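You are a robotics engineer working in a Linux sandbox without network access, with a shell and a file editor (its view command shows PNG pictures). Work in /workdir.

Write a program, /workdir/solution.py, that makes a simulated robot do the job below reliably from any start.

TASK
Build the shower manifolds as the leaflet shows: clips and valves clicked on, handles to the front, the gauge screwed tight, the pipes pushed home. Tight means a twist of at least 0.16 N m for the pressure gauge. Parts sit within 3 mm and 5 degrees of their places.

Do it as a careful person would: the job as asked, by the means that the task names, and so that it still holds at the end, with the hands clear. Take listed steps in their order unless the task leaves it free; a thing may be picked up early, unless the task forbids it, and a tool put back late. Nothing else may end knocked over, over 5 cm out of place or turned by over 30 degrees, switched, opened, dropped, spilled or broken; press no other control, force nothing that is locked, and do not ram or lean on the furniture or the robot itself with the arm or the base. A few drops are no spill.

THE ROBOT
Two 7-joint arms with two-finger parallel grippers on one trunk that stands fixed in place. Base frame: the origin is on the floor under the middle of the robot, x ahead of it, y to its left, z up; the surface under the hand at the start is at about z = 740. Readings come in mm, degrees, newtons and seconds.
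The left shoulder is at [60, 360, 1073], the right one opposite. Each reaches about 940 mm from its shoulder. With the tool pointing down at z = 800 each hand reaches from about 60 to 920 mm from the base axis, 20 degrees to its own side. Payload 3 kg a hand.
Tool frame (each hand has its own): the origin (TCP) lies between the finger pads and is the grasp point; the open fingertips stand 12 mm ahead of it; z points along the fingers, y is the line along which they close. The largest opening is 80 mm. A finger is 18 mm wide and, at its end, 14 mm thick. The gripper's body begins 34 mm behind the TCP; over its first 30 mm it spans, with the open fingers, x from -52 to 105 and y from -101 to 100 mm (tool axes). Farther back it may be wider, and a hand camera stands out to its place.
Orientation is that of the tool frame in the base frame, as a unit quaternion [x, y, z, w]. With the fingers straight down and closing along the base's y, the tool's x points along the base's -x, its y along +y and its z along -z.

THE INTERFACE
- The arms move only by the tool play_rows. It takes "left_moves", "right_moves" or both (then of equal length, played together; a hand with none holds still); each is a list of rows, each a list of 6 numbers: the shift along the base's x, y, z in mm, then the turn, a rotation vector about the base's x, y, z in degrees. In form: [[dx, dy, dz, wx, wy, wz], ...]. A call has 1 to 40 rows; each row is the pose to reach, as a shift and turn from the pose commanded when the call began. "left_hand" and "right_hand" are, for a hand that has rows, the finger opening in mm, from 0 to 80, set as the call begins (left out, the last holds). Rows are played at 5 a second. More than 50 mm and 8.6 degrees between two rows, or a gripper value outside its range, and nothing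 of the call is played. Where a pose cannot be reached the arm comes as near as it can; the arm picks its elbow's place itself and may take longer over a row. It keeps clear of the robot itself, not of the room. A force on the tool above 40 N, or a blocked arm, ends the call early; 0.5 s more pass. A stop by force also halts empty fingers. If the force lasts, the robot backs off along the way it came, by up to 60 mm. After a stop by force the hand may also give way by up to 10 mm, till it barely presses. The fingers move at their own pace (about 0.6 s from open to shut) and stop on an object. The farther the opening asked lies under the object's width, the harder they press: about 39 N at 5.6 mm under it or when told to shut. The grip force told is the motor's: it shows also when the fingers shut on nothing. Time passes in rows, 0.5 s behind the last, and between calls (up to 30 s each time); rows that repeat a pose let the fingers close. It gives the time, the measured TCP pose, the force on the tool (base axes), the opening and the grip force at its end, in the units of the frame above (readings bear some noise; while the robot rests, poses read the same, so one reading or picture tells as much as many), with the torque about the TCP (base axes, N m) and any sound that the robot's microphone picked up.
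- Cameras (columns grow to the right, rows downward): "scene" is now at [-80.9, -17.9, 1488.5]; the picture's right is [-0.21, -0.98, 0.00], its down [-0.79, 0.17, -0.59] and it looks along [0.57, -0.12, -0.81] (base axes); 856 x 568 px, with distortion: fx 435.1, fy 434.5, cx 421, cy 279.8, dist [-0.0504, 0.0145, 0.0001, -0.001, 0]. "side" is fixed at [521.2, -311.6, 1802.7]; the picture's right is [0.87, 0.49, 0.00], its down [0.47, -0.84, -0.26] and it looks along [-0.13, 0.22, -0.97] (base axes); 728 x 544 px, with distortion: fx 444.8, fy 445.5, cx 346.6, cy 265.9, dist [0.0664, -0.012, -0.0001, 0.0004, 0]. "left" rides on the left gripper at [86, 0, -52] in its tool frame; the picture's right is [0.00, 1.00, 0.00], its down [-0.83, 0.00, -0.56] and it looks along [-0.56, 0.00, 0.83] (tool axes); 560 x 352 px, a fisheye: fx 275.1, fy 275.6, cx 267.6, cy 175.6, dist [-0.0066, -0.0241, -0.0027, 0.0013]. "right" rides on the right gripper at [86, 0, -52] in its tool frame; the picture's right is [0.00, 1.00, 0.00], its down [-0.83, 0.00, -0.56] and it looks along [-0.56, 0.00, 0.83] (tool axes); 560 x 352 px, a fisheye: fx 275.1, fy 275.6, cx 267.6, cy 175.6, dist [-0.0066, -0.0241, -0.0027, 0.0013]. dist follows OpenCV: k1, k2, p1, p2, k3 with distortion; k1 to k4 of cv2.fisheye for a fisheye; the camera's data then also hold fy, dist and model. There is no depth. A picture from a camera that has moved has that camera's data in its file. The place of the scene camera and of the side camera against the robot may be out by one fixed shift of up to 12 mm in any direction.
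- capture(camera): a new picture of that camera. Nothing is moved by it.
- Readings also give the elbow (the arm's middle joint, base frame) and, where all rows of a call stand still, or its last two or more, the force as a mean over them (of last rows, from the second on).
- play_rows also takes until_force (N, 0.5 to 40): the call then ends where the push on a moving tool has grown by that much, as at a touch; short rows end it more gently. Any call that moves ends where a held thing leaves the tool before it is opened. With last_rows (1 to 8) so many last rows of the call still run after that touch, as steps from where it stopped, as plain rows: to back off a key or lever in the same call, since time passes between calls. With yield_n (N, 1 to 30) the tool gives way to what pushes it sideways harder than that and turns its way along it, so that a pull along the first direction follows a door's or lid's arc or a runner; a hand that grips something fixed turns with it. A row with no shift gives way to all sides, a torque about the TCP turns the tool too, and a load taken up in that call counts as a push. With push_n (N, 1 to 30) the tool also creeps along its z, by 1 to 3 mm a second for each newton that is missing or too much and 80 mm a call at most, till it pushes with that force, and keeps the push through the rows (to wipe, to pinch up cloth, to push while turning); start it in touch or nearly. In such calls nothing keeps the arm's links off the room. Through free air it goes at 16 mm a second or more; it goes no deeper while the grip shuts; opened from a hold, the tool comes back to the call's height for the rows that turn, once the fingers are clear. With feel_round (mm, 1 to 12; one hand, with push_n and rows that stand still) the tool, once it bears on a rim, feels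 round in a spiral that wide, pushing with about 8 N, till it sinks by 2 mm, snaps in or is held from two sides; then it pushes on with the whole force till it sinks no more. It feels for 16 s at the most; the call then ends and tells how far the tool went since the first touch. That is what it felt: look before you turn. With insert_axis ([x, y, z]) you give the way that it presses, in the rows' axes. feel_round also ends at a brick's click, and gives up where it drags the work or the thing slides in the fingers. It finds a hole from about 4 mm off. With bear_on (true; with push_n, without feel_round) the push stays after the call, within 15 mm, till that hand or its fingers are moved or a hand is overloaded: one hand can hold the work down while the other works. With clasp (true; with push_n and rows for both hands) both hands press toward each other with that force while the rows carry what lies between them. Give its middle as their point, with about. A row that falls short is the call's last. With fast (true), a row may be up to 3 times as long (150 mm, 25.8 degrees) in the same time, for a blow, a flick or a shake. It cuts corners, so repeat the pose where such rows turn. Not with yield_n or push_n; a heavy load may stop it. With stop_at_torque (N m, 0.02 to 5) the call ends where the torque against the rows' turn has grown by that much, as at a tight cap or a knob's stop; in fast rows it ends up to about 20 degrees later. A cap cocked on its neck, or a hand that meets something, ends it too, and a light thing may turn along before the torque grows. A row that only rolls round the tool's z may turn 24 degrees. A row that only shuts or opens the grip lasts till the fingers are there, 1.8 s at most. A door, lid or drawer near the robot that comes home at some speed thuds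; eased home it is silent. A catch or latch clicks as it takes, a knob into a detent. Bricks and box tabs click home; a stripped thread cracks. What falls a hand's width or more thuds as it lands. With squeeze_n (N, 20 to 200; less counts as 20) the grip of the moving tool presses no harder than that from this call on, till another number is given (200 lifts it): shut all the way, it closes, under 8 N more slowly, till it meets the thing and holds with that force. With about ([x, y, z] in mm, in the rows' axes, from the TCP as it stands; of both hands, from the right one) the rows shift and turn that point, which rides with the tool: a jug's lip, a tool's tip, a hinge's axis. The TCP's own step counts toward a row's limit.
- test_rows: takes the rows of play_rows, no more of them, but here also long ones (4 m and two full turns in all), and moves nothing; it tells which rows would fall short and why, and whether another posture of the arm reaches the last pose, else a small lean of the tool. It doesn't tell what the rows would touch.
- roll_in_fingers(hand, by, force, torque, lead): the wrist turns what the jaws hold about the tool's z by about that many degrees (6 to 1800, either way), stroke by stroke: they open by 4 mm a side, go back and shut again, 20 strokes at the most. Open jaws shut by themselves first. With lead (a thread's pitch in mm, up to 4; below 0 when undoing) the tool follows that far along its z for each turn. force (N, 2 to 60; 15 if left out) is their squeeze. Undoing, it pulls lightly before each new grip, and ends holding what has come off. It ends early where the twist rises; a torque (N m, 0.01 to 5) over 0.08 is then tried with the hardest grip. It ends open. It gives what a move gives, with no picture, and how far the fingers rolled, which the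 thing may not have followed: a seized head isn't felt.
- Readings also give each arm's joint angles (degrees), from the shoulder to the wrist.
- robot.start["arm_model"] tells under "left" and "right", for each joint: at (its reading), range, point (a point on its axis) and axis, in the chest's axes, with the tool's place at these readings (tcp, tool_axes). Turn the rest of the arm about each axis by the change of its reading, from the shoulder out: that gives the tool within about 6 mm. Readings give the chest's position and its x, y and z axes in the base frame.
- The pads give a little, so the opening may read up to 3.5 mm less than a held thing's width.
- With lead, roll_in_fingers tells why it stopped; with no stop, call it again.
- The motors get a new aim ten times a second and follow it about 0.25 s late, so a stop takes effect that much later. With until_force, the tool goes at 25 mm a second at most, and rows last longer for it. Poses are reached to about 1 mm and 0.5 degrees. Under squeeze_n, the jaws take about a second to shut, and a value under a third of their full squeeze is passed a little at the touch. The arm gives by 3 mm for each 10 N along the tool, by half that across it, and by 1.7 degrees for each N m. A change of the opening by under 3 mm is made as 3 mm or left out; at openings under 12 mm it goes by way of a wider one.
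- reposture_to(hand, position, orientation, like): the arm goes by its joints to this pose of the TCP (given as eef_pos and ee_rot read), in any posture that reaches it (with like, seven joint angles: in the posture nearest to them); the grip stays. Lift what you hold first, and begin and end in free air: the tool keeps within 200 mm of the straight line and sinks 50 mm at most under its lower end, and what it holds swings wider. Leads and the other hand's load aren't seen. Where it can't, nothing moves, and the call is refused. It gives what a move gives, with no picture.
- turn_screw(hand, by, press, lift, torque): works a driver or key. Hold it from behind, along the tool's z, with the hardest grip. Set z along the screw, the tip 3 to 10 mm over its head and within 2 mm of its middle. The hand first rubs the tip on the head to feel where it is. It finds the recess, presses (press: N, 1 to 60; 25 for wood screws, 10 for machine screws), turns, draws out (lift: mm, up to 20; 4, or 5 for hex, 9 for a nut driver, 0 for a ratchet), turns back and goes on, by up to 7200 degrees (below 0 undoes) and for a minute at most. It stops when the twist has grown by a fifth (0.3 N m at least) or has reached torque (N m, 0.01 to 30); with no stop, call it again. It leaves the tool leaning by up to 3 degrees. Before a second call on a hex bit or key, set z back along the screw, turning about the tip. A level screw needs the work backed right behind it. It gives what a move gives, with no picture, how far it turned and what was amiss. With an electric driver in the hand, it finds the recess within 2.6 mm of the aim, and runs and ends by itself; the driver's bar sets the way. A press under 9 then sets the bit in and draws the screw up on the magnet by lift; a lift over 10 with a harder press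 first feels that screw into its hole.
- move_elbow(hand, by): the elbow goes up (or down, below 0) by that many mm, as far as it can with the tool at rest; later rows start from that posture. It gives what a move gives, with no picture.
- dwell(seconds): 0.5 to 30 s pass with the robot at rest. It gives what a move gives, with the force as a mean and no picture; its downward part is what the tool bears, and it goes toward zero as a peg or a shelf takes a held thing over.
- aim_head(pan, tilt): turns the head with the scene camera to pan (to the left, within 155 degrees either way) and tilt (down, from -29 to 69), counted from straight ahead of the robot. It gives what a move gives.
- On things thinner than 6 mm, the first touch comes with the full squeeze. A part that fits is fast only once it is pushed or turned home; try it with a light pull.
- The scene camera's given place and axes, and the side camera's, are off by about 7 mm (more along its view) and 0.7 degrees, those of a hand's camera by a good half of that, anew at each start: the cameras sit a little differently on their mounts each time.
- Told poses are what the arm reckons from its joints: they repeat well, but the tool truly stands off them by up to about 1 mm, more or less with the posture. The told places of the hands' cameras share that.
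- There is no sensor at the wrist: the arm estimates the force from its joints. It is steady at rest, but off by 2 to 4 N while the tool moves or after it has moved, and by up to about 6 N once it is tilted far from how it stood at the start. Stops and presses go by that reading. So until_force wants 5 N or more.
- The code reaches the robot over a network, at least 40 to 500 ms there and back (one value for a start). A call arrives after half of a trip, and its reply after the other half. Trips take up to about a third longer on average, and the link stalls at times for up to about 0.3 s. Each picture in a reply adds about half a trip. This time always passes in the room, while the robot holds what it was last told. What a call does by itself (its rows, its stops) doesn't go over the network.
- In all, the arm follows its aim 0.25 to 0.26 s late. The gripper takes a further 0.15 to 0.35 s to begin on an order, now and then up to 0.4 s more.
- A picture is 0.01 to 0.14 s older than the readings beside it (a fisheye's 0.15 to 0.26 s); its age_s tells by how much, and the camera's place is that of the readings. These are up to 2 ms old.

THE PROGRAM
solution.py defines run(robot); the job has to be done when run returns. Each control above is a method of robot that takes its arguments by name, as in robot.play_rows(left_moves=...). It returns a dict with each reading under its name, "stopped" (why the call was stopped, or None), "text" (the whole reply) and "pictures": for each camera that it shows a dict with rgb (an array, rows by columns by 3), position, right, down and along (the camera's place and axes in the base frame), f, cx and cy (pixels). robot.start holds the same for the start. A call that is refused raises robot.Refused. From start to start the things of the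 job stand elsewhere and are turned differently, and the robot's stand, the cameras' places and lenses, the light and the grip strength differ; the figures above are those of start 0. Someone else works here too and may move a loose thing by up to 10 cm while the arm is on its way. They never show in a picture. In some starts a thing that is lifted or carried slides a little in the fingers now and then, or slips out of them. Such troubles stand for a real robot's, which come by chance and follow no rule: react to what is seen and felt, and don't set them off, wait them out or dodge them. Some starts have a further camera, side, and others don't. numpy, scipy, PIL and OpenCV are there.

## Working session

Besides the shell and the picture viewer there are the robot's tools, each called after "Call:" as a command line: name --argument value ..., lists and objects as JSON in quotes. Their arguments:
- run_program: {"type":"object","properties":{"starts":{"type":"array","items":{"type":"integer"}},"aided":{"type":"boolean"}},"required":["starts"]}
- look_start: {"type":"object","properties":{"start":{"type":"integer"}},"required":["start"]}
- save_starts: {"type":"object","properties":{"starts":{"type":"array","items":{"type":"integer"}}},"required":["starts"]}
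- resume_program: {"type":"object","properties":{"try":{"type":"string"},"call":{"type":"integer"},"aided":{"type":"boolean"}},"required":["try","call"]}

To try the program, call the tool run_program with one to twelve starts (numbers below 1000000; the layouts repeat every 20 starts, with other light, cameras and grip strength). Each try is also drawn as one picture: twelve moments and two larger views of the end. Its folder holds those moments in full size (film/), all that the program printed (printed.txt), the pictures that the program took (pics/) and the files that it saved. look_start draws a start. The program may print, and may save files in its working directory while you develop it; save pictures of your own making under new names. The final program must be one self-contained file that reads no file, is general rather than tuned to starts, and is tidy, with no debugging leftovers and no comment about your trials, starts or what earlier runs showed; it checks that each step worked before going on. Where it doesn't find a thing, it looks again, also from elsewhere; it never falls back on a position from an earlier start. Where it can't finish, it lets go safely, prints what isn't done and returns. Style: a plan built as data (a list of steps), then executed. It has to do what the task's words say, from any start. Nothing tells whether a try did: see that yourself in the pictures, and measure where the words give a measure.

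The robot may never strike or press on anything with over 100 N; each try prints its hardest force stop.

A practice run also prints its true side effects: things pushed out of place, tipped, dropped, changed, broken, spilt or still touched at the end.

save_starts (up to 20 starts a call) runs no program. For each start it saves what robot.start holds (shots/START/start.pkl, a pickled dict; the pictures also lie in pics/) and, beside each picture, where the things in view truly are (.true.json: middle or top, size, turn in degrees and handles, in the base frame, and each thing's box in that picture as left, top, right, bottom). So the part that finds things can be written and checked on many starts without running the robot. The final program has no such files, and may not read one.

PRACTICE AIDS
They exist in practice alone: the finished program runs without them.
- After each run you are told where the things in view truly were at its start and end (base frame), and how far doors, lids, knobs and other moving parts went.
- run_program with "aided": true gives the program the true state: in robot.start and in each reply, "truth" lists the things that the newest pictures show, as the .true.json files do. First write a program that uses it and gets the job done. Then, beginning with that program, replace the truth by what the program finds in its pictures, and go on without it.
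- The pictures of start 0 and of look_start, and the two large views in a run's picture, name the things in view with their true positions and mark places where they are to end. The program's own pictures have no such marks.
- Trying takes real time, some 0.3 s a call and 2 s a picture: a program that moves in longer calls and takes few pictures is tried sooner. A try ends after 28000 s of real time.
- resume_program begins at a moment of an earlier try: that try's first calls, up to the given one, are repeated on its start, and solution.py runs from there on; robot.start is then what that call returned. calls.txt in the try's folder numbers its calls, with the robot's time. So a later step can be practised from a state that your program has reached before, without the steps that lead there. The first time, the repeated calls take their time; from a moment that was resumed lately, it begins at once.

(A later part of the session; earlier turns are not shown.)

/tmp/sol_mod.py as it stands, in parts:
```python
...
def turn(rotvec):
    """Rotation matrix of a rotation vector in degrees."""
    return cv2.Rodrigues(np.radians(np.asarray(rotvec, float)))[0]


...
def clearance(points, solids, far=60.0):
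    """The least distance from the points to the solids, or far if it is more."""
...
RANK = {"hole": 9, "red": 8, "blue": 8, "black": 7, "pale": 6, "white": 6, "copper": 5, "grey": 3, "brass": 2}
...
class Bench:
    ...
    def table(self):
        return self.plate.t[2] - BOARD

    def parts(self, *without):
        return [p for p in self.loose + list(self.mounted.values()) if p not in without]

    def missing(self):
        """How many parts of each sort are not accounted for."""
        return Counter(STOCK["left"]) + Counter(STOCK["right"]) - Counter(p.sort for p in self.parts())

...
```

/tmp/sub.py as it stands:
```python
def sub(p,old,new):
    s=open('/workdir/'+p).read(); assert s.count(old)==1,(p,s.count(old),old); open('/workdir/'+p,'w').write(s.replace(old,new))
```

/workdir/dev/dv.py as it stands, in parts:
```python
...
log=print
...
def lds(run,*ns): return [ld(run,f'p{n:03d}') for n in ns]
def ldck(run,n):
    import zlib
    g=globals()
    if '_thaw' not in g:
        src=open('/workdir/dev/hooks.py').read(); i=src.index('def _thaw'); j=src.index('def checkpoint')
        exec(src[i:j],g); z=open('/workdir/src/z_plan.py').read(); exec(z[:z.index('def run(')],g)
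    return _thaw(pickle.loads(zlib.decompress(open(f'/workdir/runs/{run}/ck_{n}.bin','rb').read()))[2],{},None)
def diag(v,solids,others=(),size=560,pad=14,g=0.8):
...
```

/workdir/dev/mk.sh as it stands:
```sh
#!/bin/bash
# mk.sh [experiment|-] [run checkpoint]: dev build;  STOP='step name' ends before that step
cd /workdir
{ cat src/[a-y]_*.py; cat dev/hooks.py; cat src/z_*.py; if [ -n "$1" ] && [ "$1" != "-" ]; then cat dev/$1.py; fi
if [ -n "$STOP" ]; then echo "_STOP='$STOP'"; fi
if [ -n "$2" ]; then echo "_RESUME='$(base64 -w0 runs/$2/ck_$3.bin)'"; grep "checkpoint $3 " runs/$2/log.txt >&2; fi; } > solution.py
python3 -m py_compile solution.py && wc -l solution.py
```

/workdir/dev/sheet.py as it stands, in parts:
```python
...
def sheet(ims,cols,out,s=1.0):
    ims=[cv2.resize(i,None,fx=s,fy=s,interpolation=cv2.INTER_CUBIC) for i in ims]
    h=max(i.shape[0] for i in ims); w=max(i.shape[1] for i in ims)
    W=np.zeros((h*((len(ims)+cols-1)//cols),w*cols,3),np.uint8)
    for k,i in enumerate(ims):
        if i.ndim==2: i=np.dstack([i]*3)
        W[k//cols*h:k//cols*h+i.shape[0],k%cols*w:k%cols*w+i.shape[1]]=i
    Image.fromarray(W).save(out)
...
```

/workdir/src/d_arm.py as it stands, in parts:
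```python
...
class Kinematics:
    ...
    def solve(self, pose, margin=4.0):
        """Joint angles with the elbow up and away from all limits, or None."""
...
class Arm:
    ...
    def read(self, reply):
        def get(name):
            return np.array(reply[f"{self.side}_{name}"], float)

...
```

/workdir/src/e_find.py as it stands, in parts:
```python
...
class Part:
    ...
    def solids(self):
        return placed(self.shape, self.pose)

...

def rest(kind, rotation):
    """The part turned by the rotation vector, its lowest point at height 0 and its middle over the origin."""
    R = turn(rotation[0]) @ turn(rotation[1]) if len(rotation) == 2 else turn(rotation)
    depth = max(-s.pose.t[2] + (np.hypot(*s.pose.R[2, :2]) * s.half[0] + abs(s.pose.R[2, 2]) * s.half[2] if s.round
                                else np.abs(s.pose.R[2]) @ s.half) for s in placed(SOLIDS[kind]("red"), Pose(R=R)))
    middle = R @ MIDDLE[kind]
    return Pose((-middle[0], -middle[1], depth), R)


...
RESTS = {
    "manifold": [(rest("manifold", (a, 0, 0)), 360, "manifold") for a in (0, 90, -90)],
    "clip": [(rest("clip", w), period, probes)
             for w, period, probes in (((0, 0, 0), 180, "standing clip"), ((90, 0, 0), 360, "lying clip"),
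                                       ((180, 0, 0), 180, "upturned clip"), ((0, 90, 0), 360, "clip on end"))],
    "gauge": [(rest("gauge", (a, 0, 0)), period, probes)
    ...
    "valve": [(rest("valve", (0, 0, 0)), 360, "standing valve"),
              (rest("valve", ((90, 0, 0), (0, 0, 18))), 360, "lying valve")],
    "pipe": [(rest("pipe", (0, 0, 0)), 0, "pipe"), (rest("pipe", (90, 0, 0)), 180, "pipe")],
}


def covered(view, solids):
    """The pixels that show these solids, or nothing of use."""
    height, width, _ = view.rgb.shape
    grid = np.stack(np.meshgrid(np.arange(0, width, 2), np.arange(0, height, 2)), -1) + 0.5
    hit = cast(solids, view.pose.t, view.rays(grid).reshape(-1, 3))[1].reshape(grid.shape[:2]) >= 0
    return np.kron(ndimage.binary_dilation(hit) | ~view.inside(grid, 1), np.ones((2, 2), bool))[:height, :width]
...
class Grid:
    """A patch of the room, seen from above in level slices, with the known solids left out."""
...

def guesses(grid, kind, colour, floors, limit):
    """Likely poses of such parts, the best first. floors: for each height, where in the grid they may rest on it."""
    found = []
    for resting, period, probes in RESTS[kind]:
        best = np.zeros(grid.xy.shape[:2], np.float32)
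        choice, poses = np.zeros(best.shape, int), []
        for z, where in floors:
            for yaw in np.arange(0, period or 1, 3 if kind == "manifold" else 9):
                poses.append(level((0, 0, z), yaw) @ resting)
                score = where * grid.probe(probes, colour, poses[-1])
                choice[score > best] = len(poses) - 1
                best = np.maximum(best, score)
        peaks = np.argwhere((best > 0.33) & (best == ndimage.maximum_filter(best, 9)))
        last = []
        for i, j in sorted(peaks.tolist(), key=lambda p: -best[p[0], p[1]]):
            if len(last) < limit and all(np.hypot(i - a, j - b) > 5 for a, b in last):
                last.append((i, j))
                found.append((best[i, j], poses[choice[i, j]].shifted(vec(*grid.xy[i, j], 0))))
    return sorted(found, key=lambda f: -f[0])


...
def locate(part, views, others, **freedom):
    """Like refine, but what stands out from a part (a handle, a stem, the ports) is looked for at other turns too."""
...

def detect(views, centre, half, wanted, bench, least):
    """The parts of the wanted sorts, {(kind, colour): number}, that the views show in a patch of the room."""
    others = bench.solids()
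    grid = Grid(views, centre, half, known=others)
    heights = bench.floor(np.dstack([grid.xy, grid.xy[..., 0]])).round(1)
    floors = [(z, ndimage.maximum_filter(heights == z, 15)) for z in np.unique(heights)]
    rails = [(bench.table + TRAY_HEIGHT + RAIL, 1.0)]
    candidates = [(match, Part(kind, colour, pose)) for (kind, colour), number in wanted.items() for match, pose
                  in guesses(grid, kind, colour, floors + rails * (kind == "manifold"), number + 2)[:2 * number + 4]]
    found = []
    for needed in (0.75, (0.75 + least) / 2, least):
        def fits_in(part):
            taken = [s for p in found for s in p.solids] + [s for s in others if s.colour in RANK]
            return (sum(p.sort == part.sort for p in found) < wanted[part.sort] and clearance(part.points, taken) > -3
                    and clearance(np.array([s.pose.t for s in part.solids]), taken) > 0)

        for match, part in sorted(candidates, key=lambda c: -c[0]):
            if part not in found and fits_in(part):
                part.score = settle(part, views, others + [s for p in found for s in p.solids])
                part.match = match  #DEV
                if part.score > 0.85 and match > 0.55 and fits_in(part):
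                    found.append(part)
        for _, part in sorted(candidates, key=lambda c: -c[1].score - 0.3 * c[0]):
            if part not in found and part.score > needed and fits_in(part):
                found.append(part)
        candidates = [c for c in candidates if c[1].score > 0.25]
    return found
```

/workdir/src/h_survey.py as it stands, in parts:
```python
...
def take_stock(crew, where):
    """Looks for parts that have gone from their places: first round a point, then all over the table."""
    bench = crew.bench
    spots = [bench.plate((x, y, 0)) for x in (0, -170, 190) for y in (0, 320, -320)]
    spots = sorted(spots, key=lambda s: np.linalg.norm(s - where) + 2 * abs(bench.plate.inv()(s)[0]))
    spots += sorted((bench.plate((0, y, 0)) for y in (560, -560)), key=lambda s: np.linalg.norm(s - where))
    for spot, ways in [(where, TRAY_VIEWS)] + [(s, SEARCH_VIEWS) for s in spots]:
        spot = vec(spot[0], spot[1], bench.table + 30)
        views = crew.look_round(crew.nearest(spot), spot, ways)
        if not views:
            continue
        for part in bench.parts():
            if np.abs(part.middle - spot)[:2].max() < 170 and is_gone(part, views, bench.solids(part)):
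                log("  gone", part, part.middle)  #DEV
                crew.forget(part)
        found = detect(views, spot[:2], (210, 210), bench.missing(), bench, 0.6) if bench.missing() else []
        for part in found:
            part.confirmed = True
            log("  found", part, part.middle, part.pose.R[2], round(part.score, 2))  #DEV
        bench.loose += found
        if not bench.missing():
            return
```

View /tmp/a.png

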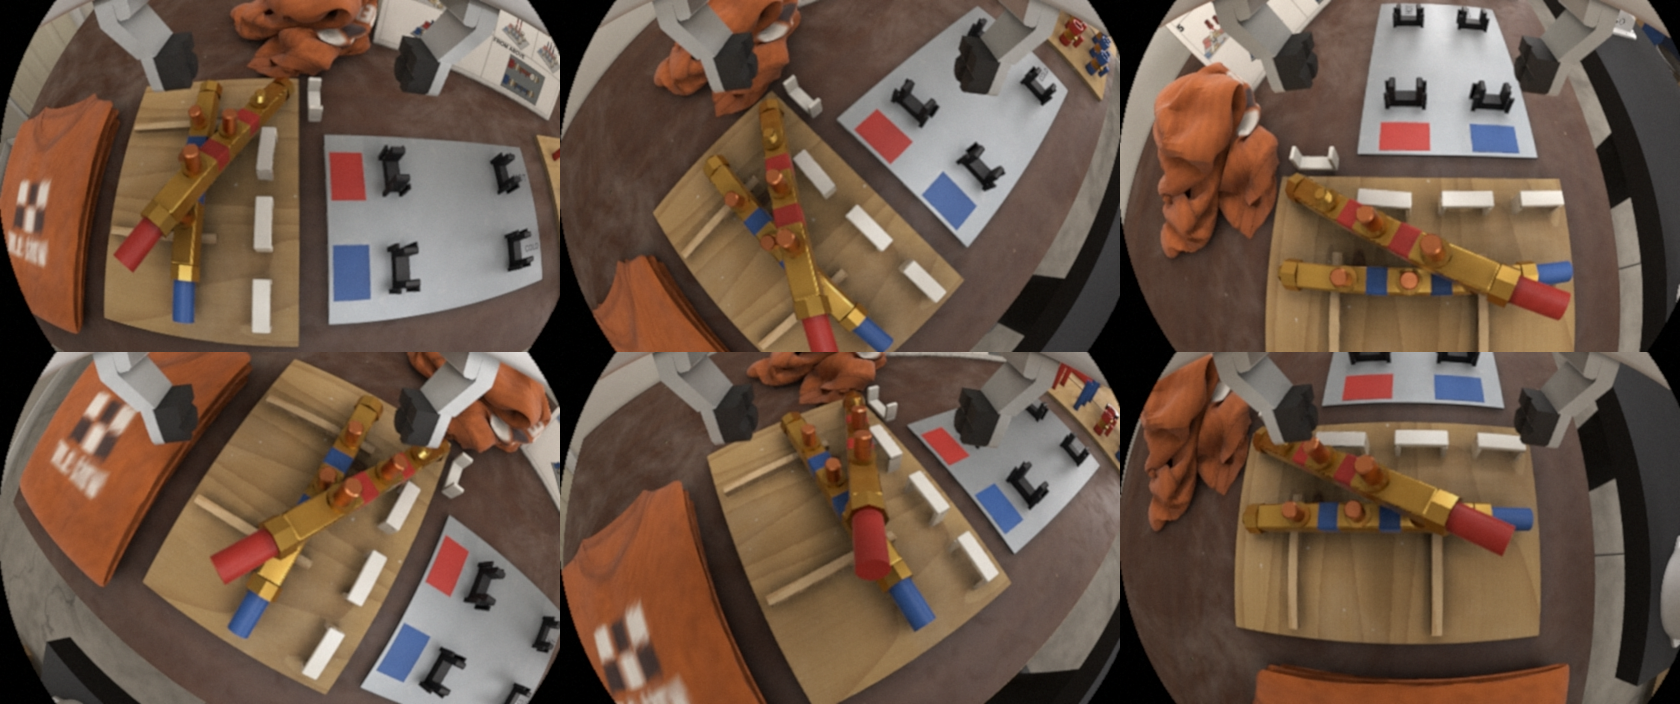

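```bash
cd /workdir && cat /tmp/sub.py && cp -r src /tmp/src_bak1 && python3 - <<'E'
exec(open('/tmp/sub.py').read())
f='src/e_find.py'
sub(f,'''def rest(kind, rotation):
    """The part turned by the rotation vector, its lowest point at height 0 and its middle over the origin."""
    R = turn(rotation[0]) @ turn(rotation[1]) if len(rotation) == 2 else turn(rotation)
''','''def rest(kind, rotation, then=(0, 0, 0)):
    """The part turned by the rotation vectors, its lowest point at height 0 and its middle over the origin."""
    R = turn(then) @ turn(rotation)
''')
sub(f,'''rest("valve", ((90, 0, 0), (0, 0, 18)))''','''rest("valve", (0, 0, 18), (90, 0, 0))''')
sub(f,'''    "pipe": [(rest("pipe", (0, 0, 0)), 0, "pipe"), (rest("pipe", (90, 0, 0)), 180, "pipe")],
}
''','''    "pipe": [(rest("pipe", (0, 0, 0)), 0, "pipe"), (rest("pipe", (90, 0, 0)), 180, "pipe")],
}
# Likewise for a long part that has fallen onto something.
PROPPED = {
    "manifold": [(rest("manifold", (a, 0, 0), (0, b, 0)), 360, "manifold") for a in (0, 90, -90) for b in range(-20, 21, 10)],
    "valve": [(rest("valve", (0, 0, 18), (a, 0, 0)), 360, "lying valve") for a in range(50, 131, 20)],
    "pipe": [(rest("pipe", (a, 0, 0)), 360, "pipe") for a in range(45, 91, 15)],
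}
''')
sub(f,'''def guesses(grid, kind, colour, floors, limit):
    """Likely poses of such parts, the best first. floors: for each height, where in the grid they may rest on it."""
    found = []
    for resting, period, probes in RESTS[kind]:
''','''def guesses(grid, kind, colour, rests, floors, limit):
    """Likely poses of such parts, the best first. floors: for each height, where in the grid they may rest on it."""
    found = []
    for resting, period, probes in rests:
''')
sub(f,'''    candidates = [(match, Part(kind, colour, pose)) for (kind, colour), number in wanted.items() for match, pose
                  in guesses(grid, kind, colour, floors + rails * (kind == "manifold"), number + 2)[:2 * number + 4]]
''','''    candidates = [(match, Part(kind, colour, pose)) for (kind, colour), number in wanted.items() for match, pose
                  in guesses(grid, kind, colour, RESTS[kind], floors + rails * (kind == "manifold"), number + 2)[:2 * number + 4]]
''')
open(f,'a').write('''def detect_propped(views, centre, half, sort, bench):
    """A part of the sort that lies on top of something in a patch of the room, or None."""
    (kind, colour), others, parts = sort, bench.solids(), []
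    grid = Grid(views, centre, half, known=[s for s in others if s.colour == colour])
    floors = [(bench.table + z, 1.0) for z in range(0, 61, 12)]
    for match, pose in guesses(grid, kind, colour, PROPPED.get(kind, RESTS[kind]), floors, 2)[:8]:
        part = Part(kind, colour, pose)
        for reach in (12, 7):
            part.pose, part.score = locate(part, views, others, lift=5, lean=6, reach=reach)
        log("  propped", part, round(match, 2), round(part.score, 2), part.middle, part.pose.R[2], round(clearance(part.points, others), 1))  #DEV
        if part.score > 0.7 and clearance(part.points, others) > -4:
            parts.append(part)
    return max(parts, key=lambda part: part.score, default=None)


''')
E
tail -30 src/e_find.py | head -16; grep -n "rest(" src/*.py | grep -v e_find; python3 - <<'E'
exec(open('/workdir/dev/dv.py').read())
import time
crew=ldck('037_start412',3)
print(type(crew), crew.keys() if isinstance(crew,dict) else crew.__dict__.keys())
b=crew.bench if hasattr(crew,'bench') else crew['bench']
print([(str(p),p.middle) for p in b.loose if p.kind in('manifold','clip')], b.missing())
for ns in ((21,22,23),(24,25,26)):
    vs=lds('037_start412',*ns)
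    t=time.time(); p=detect_propped(vs,(540,230),(210,210),('manifold','red'),b); print(time.time()-t,p and p.middle)
    if p: sheet([diag(v,p.solids,b.solids()) for v in vs],3,'/tmp/a.png')
E
```

```text
def sub(p,old,new):
    s=open('/workdir/'+p).read(); assert s.count(old)==1,(p,s.count(old),old); open('/workdir/'+p,'w').write(s.replace(old,new))
                    and clearance(np.array([s.pose.t for s in part.solids]), taken) > 0)

        for match, part in sorted(candidates, key=lambda c: -c[0]):
            if part not in found and fits_in(part):
                part.score = settle(part, views, others + [s for p in found for s in p.solids])
                part.match = match  #DEV
                if part.score > 0.85 and match > 0.55 and fits_in(part):
                    found.append(part)
        for _, part in sorted(candidates, key=lambda c: -c[1].score - 0.3 * c[0]):
            if part not in found and part.score > needed and fits_in(part):
                found.append(part)
        candidates = [c for c in candidates if c[1].score > 0.25]
    return found


def detect_propped(views, centre, half, sort, bench):
src/g_move.py:51:    def nearest(self, point):
src/h_survey.py:91:        views = crew.look_round(crew.nearest(spot), spot, ways)
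src/i_hold.py:88:def nearest_rest(kind, up):
src/i_hold.py:242:            resting = nearest_rest(self.part.kind, -tool.R[:, 2])
src/j_handle.py:24:    arm, others = crew.nearest(valve.middle), crew.bench.solids(valve)
src/k_mount.py:194:            views = crew.look_round(crew.nearest(part.middle), part.middle, CHECK_VIEWS) or views
src/k_mount.py:217:        return confirm(crew, part, crew.look_round(crew.nearest(part.middle), part.middle, CHECK_VIEWS), not joint.clicks)
src/k_mount.py:251:    views = crew.look_round(crew.nearest(bench.plate.t), bench.plate((0, 0, 60)), FINAL_VIEWS)
<class '__main__.Crew'> dict_keys(['robot', 'bench', 'arms', 'done', 'sought', 'failed'])
[('blue manifold', array([548.7 , 251.84, 773.77])), ('clip', array([493.58, 174.4 , 769.88])), ('clip', array([573.89, 174.04, 769.25])), ('clip', array([413.32, 174.14, 769.95])), ('clip', array([659.62, 119.29, 751.65]))] Counter({('manifold', 'red'): 1})
  propped red manifold 1.0 0.81 [573.53 210.29 796.45] [-0.29  0.01  0.96] 0.1
  propped red manifold 1.0 0.81 [573.53 210.29 796.44] [-0.29  0.01  0.96] 0.1
  propped red manifold 1.0 0.52 [573.52 210.3  796.91] [-0.29 -0.96  0.04] -1.1
  propped red manifold 0.99 0.48 [573.61 210.29 796.65] [-0.29  0.96  0.02] 0.2
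  propped red manifold 0.94 0.53 [573.52 210.3  796.91] [-0.29 -0.96  0.04] -1.1
  propped red manifold 0.93 0.48 [573.65 210.36 796.57] [-0.29  0.96  0.02] 0.2
  propped red manifold 0.89 0.53 [573.52 210.3  796.91] [-0.29 -0.96  0.04] -1.1
  propped red manifold 0.84 0.5 [573.67 210.4  796.58] [-0.29  0.96  0.01] 0.2
6.6871397495269775 [573.53 210.29 796.44]
  propped red manifold 0.76 0.82 [573.02 210.15 797.3 ] [-0.28 -0.    0.96] 0.6
  propped red manifold 0.74 0.82 [573.01 210.15 797.3 ] [-0.28 -0.    0.96] 0.6
  propped red manifold 0.73 0.46 [572.88 209.95 797.38] [-0.28 -0.96  0.01] -0.7
  propped red manifold 0.7 0.28 [578.79 213.26 811.57] [-0.18  0.88  0.44] 2.9
  propped red manifold 0.69 0.48 [572.97 210.13 797.37] [-0.28 -0.96  0.02] -0.8
  propped red manifold 0.67 0.25 [578.47 219.55 797.95] [-0.27  0.58  0.77] -3.8
  propped red manifold 0.66 0.46 [572.45 208.99 797.71] [-0.28 -0.96 -0.08] -1.6
  propped red manifold 0.65 0.46 [572.46 209.07 797.59] [-0.28 -0.96 -0.08] -1.6
6.123316764831543 [573.02 210.15 797.3 ]
```

```bash
cd /workdir && python3 - <<'E'
exec(open('/tmp/sub.py').read())
f='src/h_survey.py'
sub(f,'''    """Looks for parts that have gone from their places: first round a point, then all over the table."""
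    bench = crew.bench
''','''    """Looks for parts that have gone from their places: round a point, all over the table, at last on top of other things."""
    bench, searched = crew.bench, []
''')
sub(f,'''        bench.loose += found
        if not bench.missing():
            return
''','''        bench.loose += found
        if not bench.missing():
            return
        searched.append((views, spot))
    for views, spot in searched:
        for sort in bench.missing():
            bench.loose += detect_propped(views, spot[:2], (210, 210), sort, bench)
''')
f='src/e_find.py'
sub(f,'''    """A part of the sort that lies on top of something in a patch of the room, or None."""''','''    """Like detect, but for one part of a sort that lies on top of something."""''')
sub(f,'''    return max(parts, key=lambda part: part.score, default=None)
''','''    return sorted(parts, key=lambda part: -part.score)[:1]
''')
sub(f,'''    candidates = [(match, Part(kind, colour, pose)) for (kind, colour), number in wanted.items() for match, pose
                  in guesses(grid, kind, colour, RESTS[kind], floors + rails * (kind == "manifold"), number + 2)[:2 * number + 4]]
''','''    candidates = [(match, Part(kind, colour, pose)) for (kind, colour), n in wanted.items() for match, pose
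                  in guesses(grid, kind, colour, RESTS[kind], floors + rails * (kind == "manifold"), n + 2)[:2 * n + 4]]
''')
E
cat > /tmp/fp.py <<'E'
exec(open('/workdir/dev/dv.py').read())
import time,sys
crew=ldck('037_start412',3); b=crew.bench
log=lambda *a:None
b.loose+=detect_propped(lds('037_start412',21,22,23),(540,230),(210,210),('manifold','red'),b)
k=int(sys.argv[1]); vs=lds('037_start412',k,k+1,k+2)
A=np.zeros((3,3));r=np.zeros(3)
for v in vs:
    d=v.pose.R[:,2]; M=np.eye(3)-np.outer(d,d); A+=M; r+=M@v.pose.t
c=np.linalg.solve(A,r)
out=[]
for sort in [('manifold','red'),('clip','white'),('gauge','black'),('valve','red'),('valve','blue'),('pipe','red'),('pipe','blue')]:
    sc=[]
    log=lambda *a:sc.append((a[3],a[-1]))
    t=time.time(); p=detect_propped(vs,c[:2],(210,210),sort,b)
    out.append(f"{sort[0][:4]}{sort[1][0]} {max([s for s,cl in sc if cl>-4],default=0)} {time.time()-t:.0f}s {p[0].middle if p else ''}")
print(k,c.round(),' | '.join(out))
E
nproc; for k in 21 24 27 30 33 36 39 42 45 48 51 54; do echo $k; done | OMP_NUM_THREADS=1 xargs -P 4 -n1 python3 /tmp/fp.py
```

```text
2
24 [502. 259. 767.] manir 0 7s  | clipw 0.88 4s [659.02 118.36 751.64] | gaugb 0.34 7s  | valvr 0 2s  | valvb 0 2s  | piper 0 1s  | pipeb 0 1s 
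21 [546. 148. 769.] manir 0 7s  | clipw 0.75 4s [447.42  30.29 744.64] | gaugb 0.3 7s  | valvr 0 2s  | valvb 0 2s  | piper 0 1s  | pipeb 0 1s 
27 [501. -59. 780.] manir 0.07 9s  | clipw 0.65 4s  | gaugb 0.35 6s  | valvr 0 2s  | valvb 0 2s  | piper 0.25 2s  | pipeb 0 1s 
30 [ 501. -379.  781.] manir 0.2 9s  | clipw 0.33 4s  | gaugb 0.33 6s  | valvr 0 2s  | valvb 0 2s  | piper 0.32 2s  | pipeb 0.4 2s 
36 [332. 259. 768.] manir 0 7s  | clipw 0.74 4s [413.43 175.82 770.78] | gaugb 0.48 7s  | valvr 0 2s  | valvb 0 2s  | piper 0 1s  | pipeb 0 1s 
39 [ 460.  -54. 1146.] manir 0 7s  | clipw 0.53 4s  | gaugb 0.24 7s  | valvr 0 2s  | valvb 0 2s  | piper 0 1s  | pipeb 0 1s 
33 [692. 259. 768.] manir 0 7s  | clipw 0.97 4s [659.65 118.67 750.89] | gaugb 0.37 8s  | valvr 0 2s  | valvb 0 2s  | piper 0.3 2s  | pipeb 0 1s 
42 [ 255. -210. 1199.] manir 0 7s  | clipw 0.45 4s  | gaugb 0.19 7s  | valvr 0 2s  | valvb 0 2s  | piper 0 1s  | pipeb 0 1s 
48 [842. 249.  89.] manir 0 7s  | clipw 0.47 4s  | gaugb 0.33 5s  | valvr 0 2s  | valvb 0 2s  | piper 0 1s  | pipeb 0 1s 
51 [ 681. -254. -230.] manir 0 7s  | clipw 0.62 4s  | gaugb 0.35 6s  | valvr 0 2s  | valvb 0 2s  | piper 0 1s  | pipeb 0 1s 
45 [ 373. -354. 1236.] manir 0.15 9s  | clipw 0.44 4s  | gaugb 0.22 6s  | valvr 0 2s  | valvb 0 2s  | piper 0 1s  | pipeb 0 1s 
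54 [ 577. -217.  534.] manir 0.1 9s  | clipw 0.8 3s [ 764.21 -256.04  767.  ] | gaugb 0.49 6s  | valvr 0 2s  | valvb 0 2s  | piper 0.35 1s  | pipeb 0.33 1s 
```

```bash
cd /workdir && python3 - <<'E'
exec(open('/tmp/sub.py').read())
f='src/e_find.py'
sub(f,'''def detect(views, centre, half, wanted, bench, least):''','''def has_room(part, solids):
    """Whether the part can be where it is thought to be, with these solids in their places."""
    solids = [s for s in solids if s.colour in RANK]
    return clearance(part.points, solids) > -3 and clearance(np.array([s.pose.t for s in part.solids]), solids) > 0


def detect(views, centre, half, wanted, bench, least):''')
sub(f,'''            taken = [s for p in found for s in p.solids] + [s for s in others if s.colour in RANK]
            return (sum(p.sort == part.sort for p in found) < wanted[part.sort] and clearance(part.points, taken) > -3
                    and clearance(np.array([s.pose.t for s in part.solids]), taken) > 0)
''','''            return (sum(p.sort == part.sort for p in found) < wanted[part.sort]
                    and has_room(part, others + [s for p in found for s in p.solids]))
''')
sub(f,'''        if part.score > 0.7 and clearance(part.points, others) > -4:''','''        if part.score > (0.85 if kind == "clip" else 0.65) and has_room(part, others):''')
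E
grep -A1 checkpoint runs/037_start412/log.txt | head -12; dev/mk.sh e15 037_start412 3
```

```text
== checkpoint 1 call 0 picture 0 real 0 cpu 0
## survey
--
== checkpoint 2 call 61 picture 19 real 91 cpu 11
## hot manifold
--
== checkpoint 3 call 181 picture 54 real 248 cpu 23
## hot manifold
--
== checkpoint 4 call 295 picture 88 real 409 cpu 33
## hot manifold
--
2328 solution.py== checkpoint 3 call 181 picture 54 real 248 cpu 23
```

Call:
resume_program --try "037_start412" --call 181

```text
start 412: the program ran to its end; ended at 997 s after 459 calls; force stops 0; side effects: none; picture: runs/038_start412/film.png
truly, at the start (base frame, mm): hot manifold middle [526.0, 334.0, 785.0], turned 0.0 degrees; red pipe tail middle [595.0, -340.0, 797.0], turned -88.0 degrees; red pipe tail middle [598.0, -415.0, 797.0], turned -88.0 degrees; cold manifold middle [526.0, 253.0, 785.0], turned 0.0 degrees; blue pipe tail middle [520.0, -342.0, 797.0], turned -88.0 degrees; blue pipe tail middle [523.0, -417.0, 797.0], turned -88.0 degrees; blue pipe tail middle [525.0, -492.0, 797.0], turned -88.0 degrees; red push-fit valve middle [437.0, -345.0, 784.0], turned -88.0 degrees; red push-fit valve middle [440.0, -420.0, 784.0], turned -88.0 degrees; blue push-fit valve middle [358.0, -348.0, 784.0], turned -88.0 degrees; blue push-fit valve middle [360.0, -423.0, 784.0], turned -88.0 degrees; blue push-fit valve middle [363.0, -498.0, 784.0], turned -88.0 degrees; saddle clip middle [412.0, 176.0, 767.0], turned -90.0 degrees; saddle clip middle [492.0, 176.0, 767.0], turned -90.0 degrees; saddle clip middle [572.0, 176.0, 767.0], turned -90.0 degrees; saddle clip middle [652.0, 176.0, 767.0], turned -90.0 degrees
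truly, at the end (base frame, mm): hot manifold middle [555.0, -40.0, 784.0], turned -90.0 degrees; red pipe tail middle [556.0, -60.0, 876.0], turned -89.0 degrees; red pipe tail middle [556.0, -7.0, 876.0], turned -89.0 degrees; cold manifold middle [445.0, -40.0, 784.0], turned -90.0 degrees; blue pipe tail middle [445.0, -116.0, 876.0], turned -88.0 degrees; blue pipe tail middle [446.0, -61.0, 876.0], turned -88.0 degrees; blue pipe tail middle [447.0, -5.0, 876.0], turned -89.0 degrees; red push-fit valve middle [548.0, -6.0, 821.0], turned -92.0 degrees; red push-fit valve middle [548.0, -61.0, 821.0], turned -91.0 degrees; blue push-fit valve middle [438.0, -116.0, 821.0], turned -89.0 degrees; blue push-fit valve middle [438.0, -61.0, 821.0], turned -90.0 degrees; blue push-fit valve middle [438.0, -6.0, 821.0], turned -91.0 degrees; saddle clip middle [555.0, 32.0, 777.0], turned -89.0 degrees; saddle clip middle [445.0, -152.0, 777.0], turned -90.0 degrees; saddle clip middle [445.0, 32.0, 777.0], turned -90.0 degrees; saddle clip middle [555.0, -152.0, 777.0], turned -90.0 degrees
hot manifold: no part for the hot manifold is in sight
cold manifold: a clip is not where it was
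red valve 2: the red valve slipped out of the fingers
red valve 2: the red valve slipped out of the fingers
```

```bash
cd /workdir && dev/mk.sh - && cat dev/sum.sh dev/final.sh
```

```text
2319 solution.py
#!/bin/bash
# sum.sh NNN: one line per start: gauge rolls, gauge fit, counts
for r in /workdir/runs/$1_start*; do L=$r/log.txt
echo "$(basename $r) rolls $(grep -oE "fingers rolled: [-0-9]+|stopped: the twist" $L | sed 's/fingers rolled: //; s/stopped: the twist/T/' | tr '\n' ' ')| $(grep 'sits gauge' $L | tail -1 | tr -s ' ' | cut -c12-50) | felt $(grep -c '^  felt' $L) firmer $(grep -c '^  firmer' $L) aside $(grep -c ASIDE $L) meet $(grep -c '^  meet' $L) pop $(grep -c 'heard.*pop' $L) thud $(grep -c 'heard.*thud' $L) repost $(grep -c "'reposture'" $L) $(grep checkpoint $L | tail -1 | grep -oE 'real.*')"
done
#!/bin/bash
cd /workdir
cat src/*.py | grep -v '#DEV' > solution.py
python3 -m py_compile solution.py && wc -l solution.py
grep -nE '\blog\(|note_|dev_|truth' solution.py | grep -v 'np\.log'
python3 - <<'P'
import ast,re,collections
s=open('/workdir/solution.py').read(); t=ast.parse(s)
words=collections.Counter(re.findall(r'[A-Za-z_]\w*',s))
defs=set()
for n in ast.walk(t):
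    if isinstance(n,(ast.FunctionDef,ast.ClassDef)): defs.add(n.name)
    if isinstance(n,ast.Name) and isinstance(n.ctx,ast.Store): defs.add(n.id)
print('once:',sorted(d for d in defs if words[d]==1))
st={n.attr for n in ast.walk(t) if isinstance(n,ast.Attribute) and isinstance(n.ctx,ast.Store)}
ld={n.attr for n in ast.walk(t) if isinstance(n,ast.Attribute) and isinstance(n.ctx,ast.Load)}
print('attrs never read:',st-ld)
for f in ast.walk(t):
    if isinstance(f,ast.FunctionDef):
        S={n.id for n in ast.walk(f) if isinstance(n,ast.Name) and isinstance(n.ctx,ast.Store)}|{a.arg for a in f.args.args}
        L={n.id for n in ast.walk(f) if isinstance(n,ast.Name) and isinstance(n.ctx,ast.Load)}
        u={x for x in S-L if not x.startswith('_') and x!='self'}
        if u: print('unused in',f.name,u)
print('long:',[(i+1,len(l)) for i,l in enumerate(s.split('\n')) if len(l)>130])
P
```

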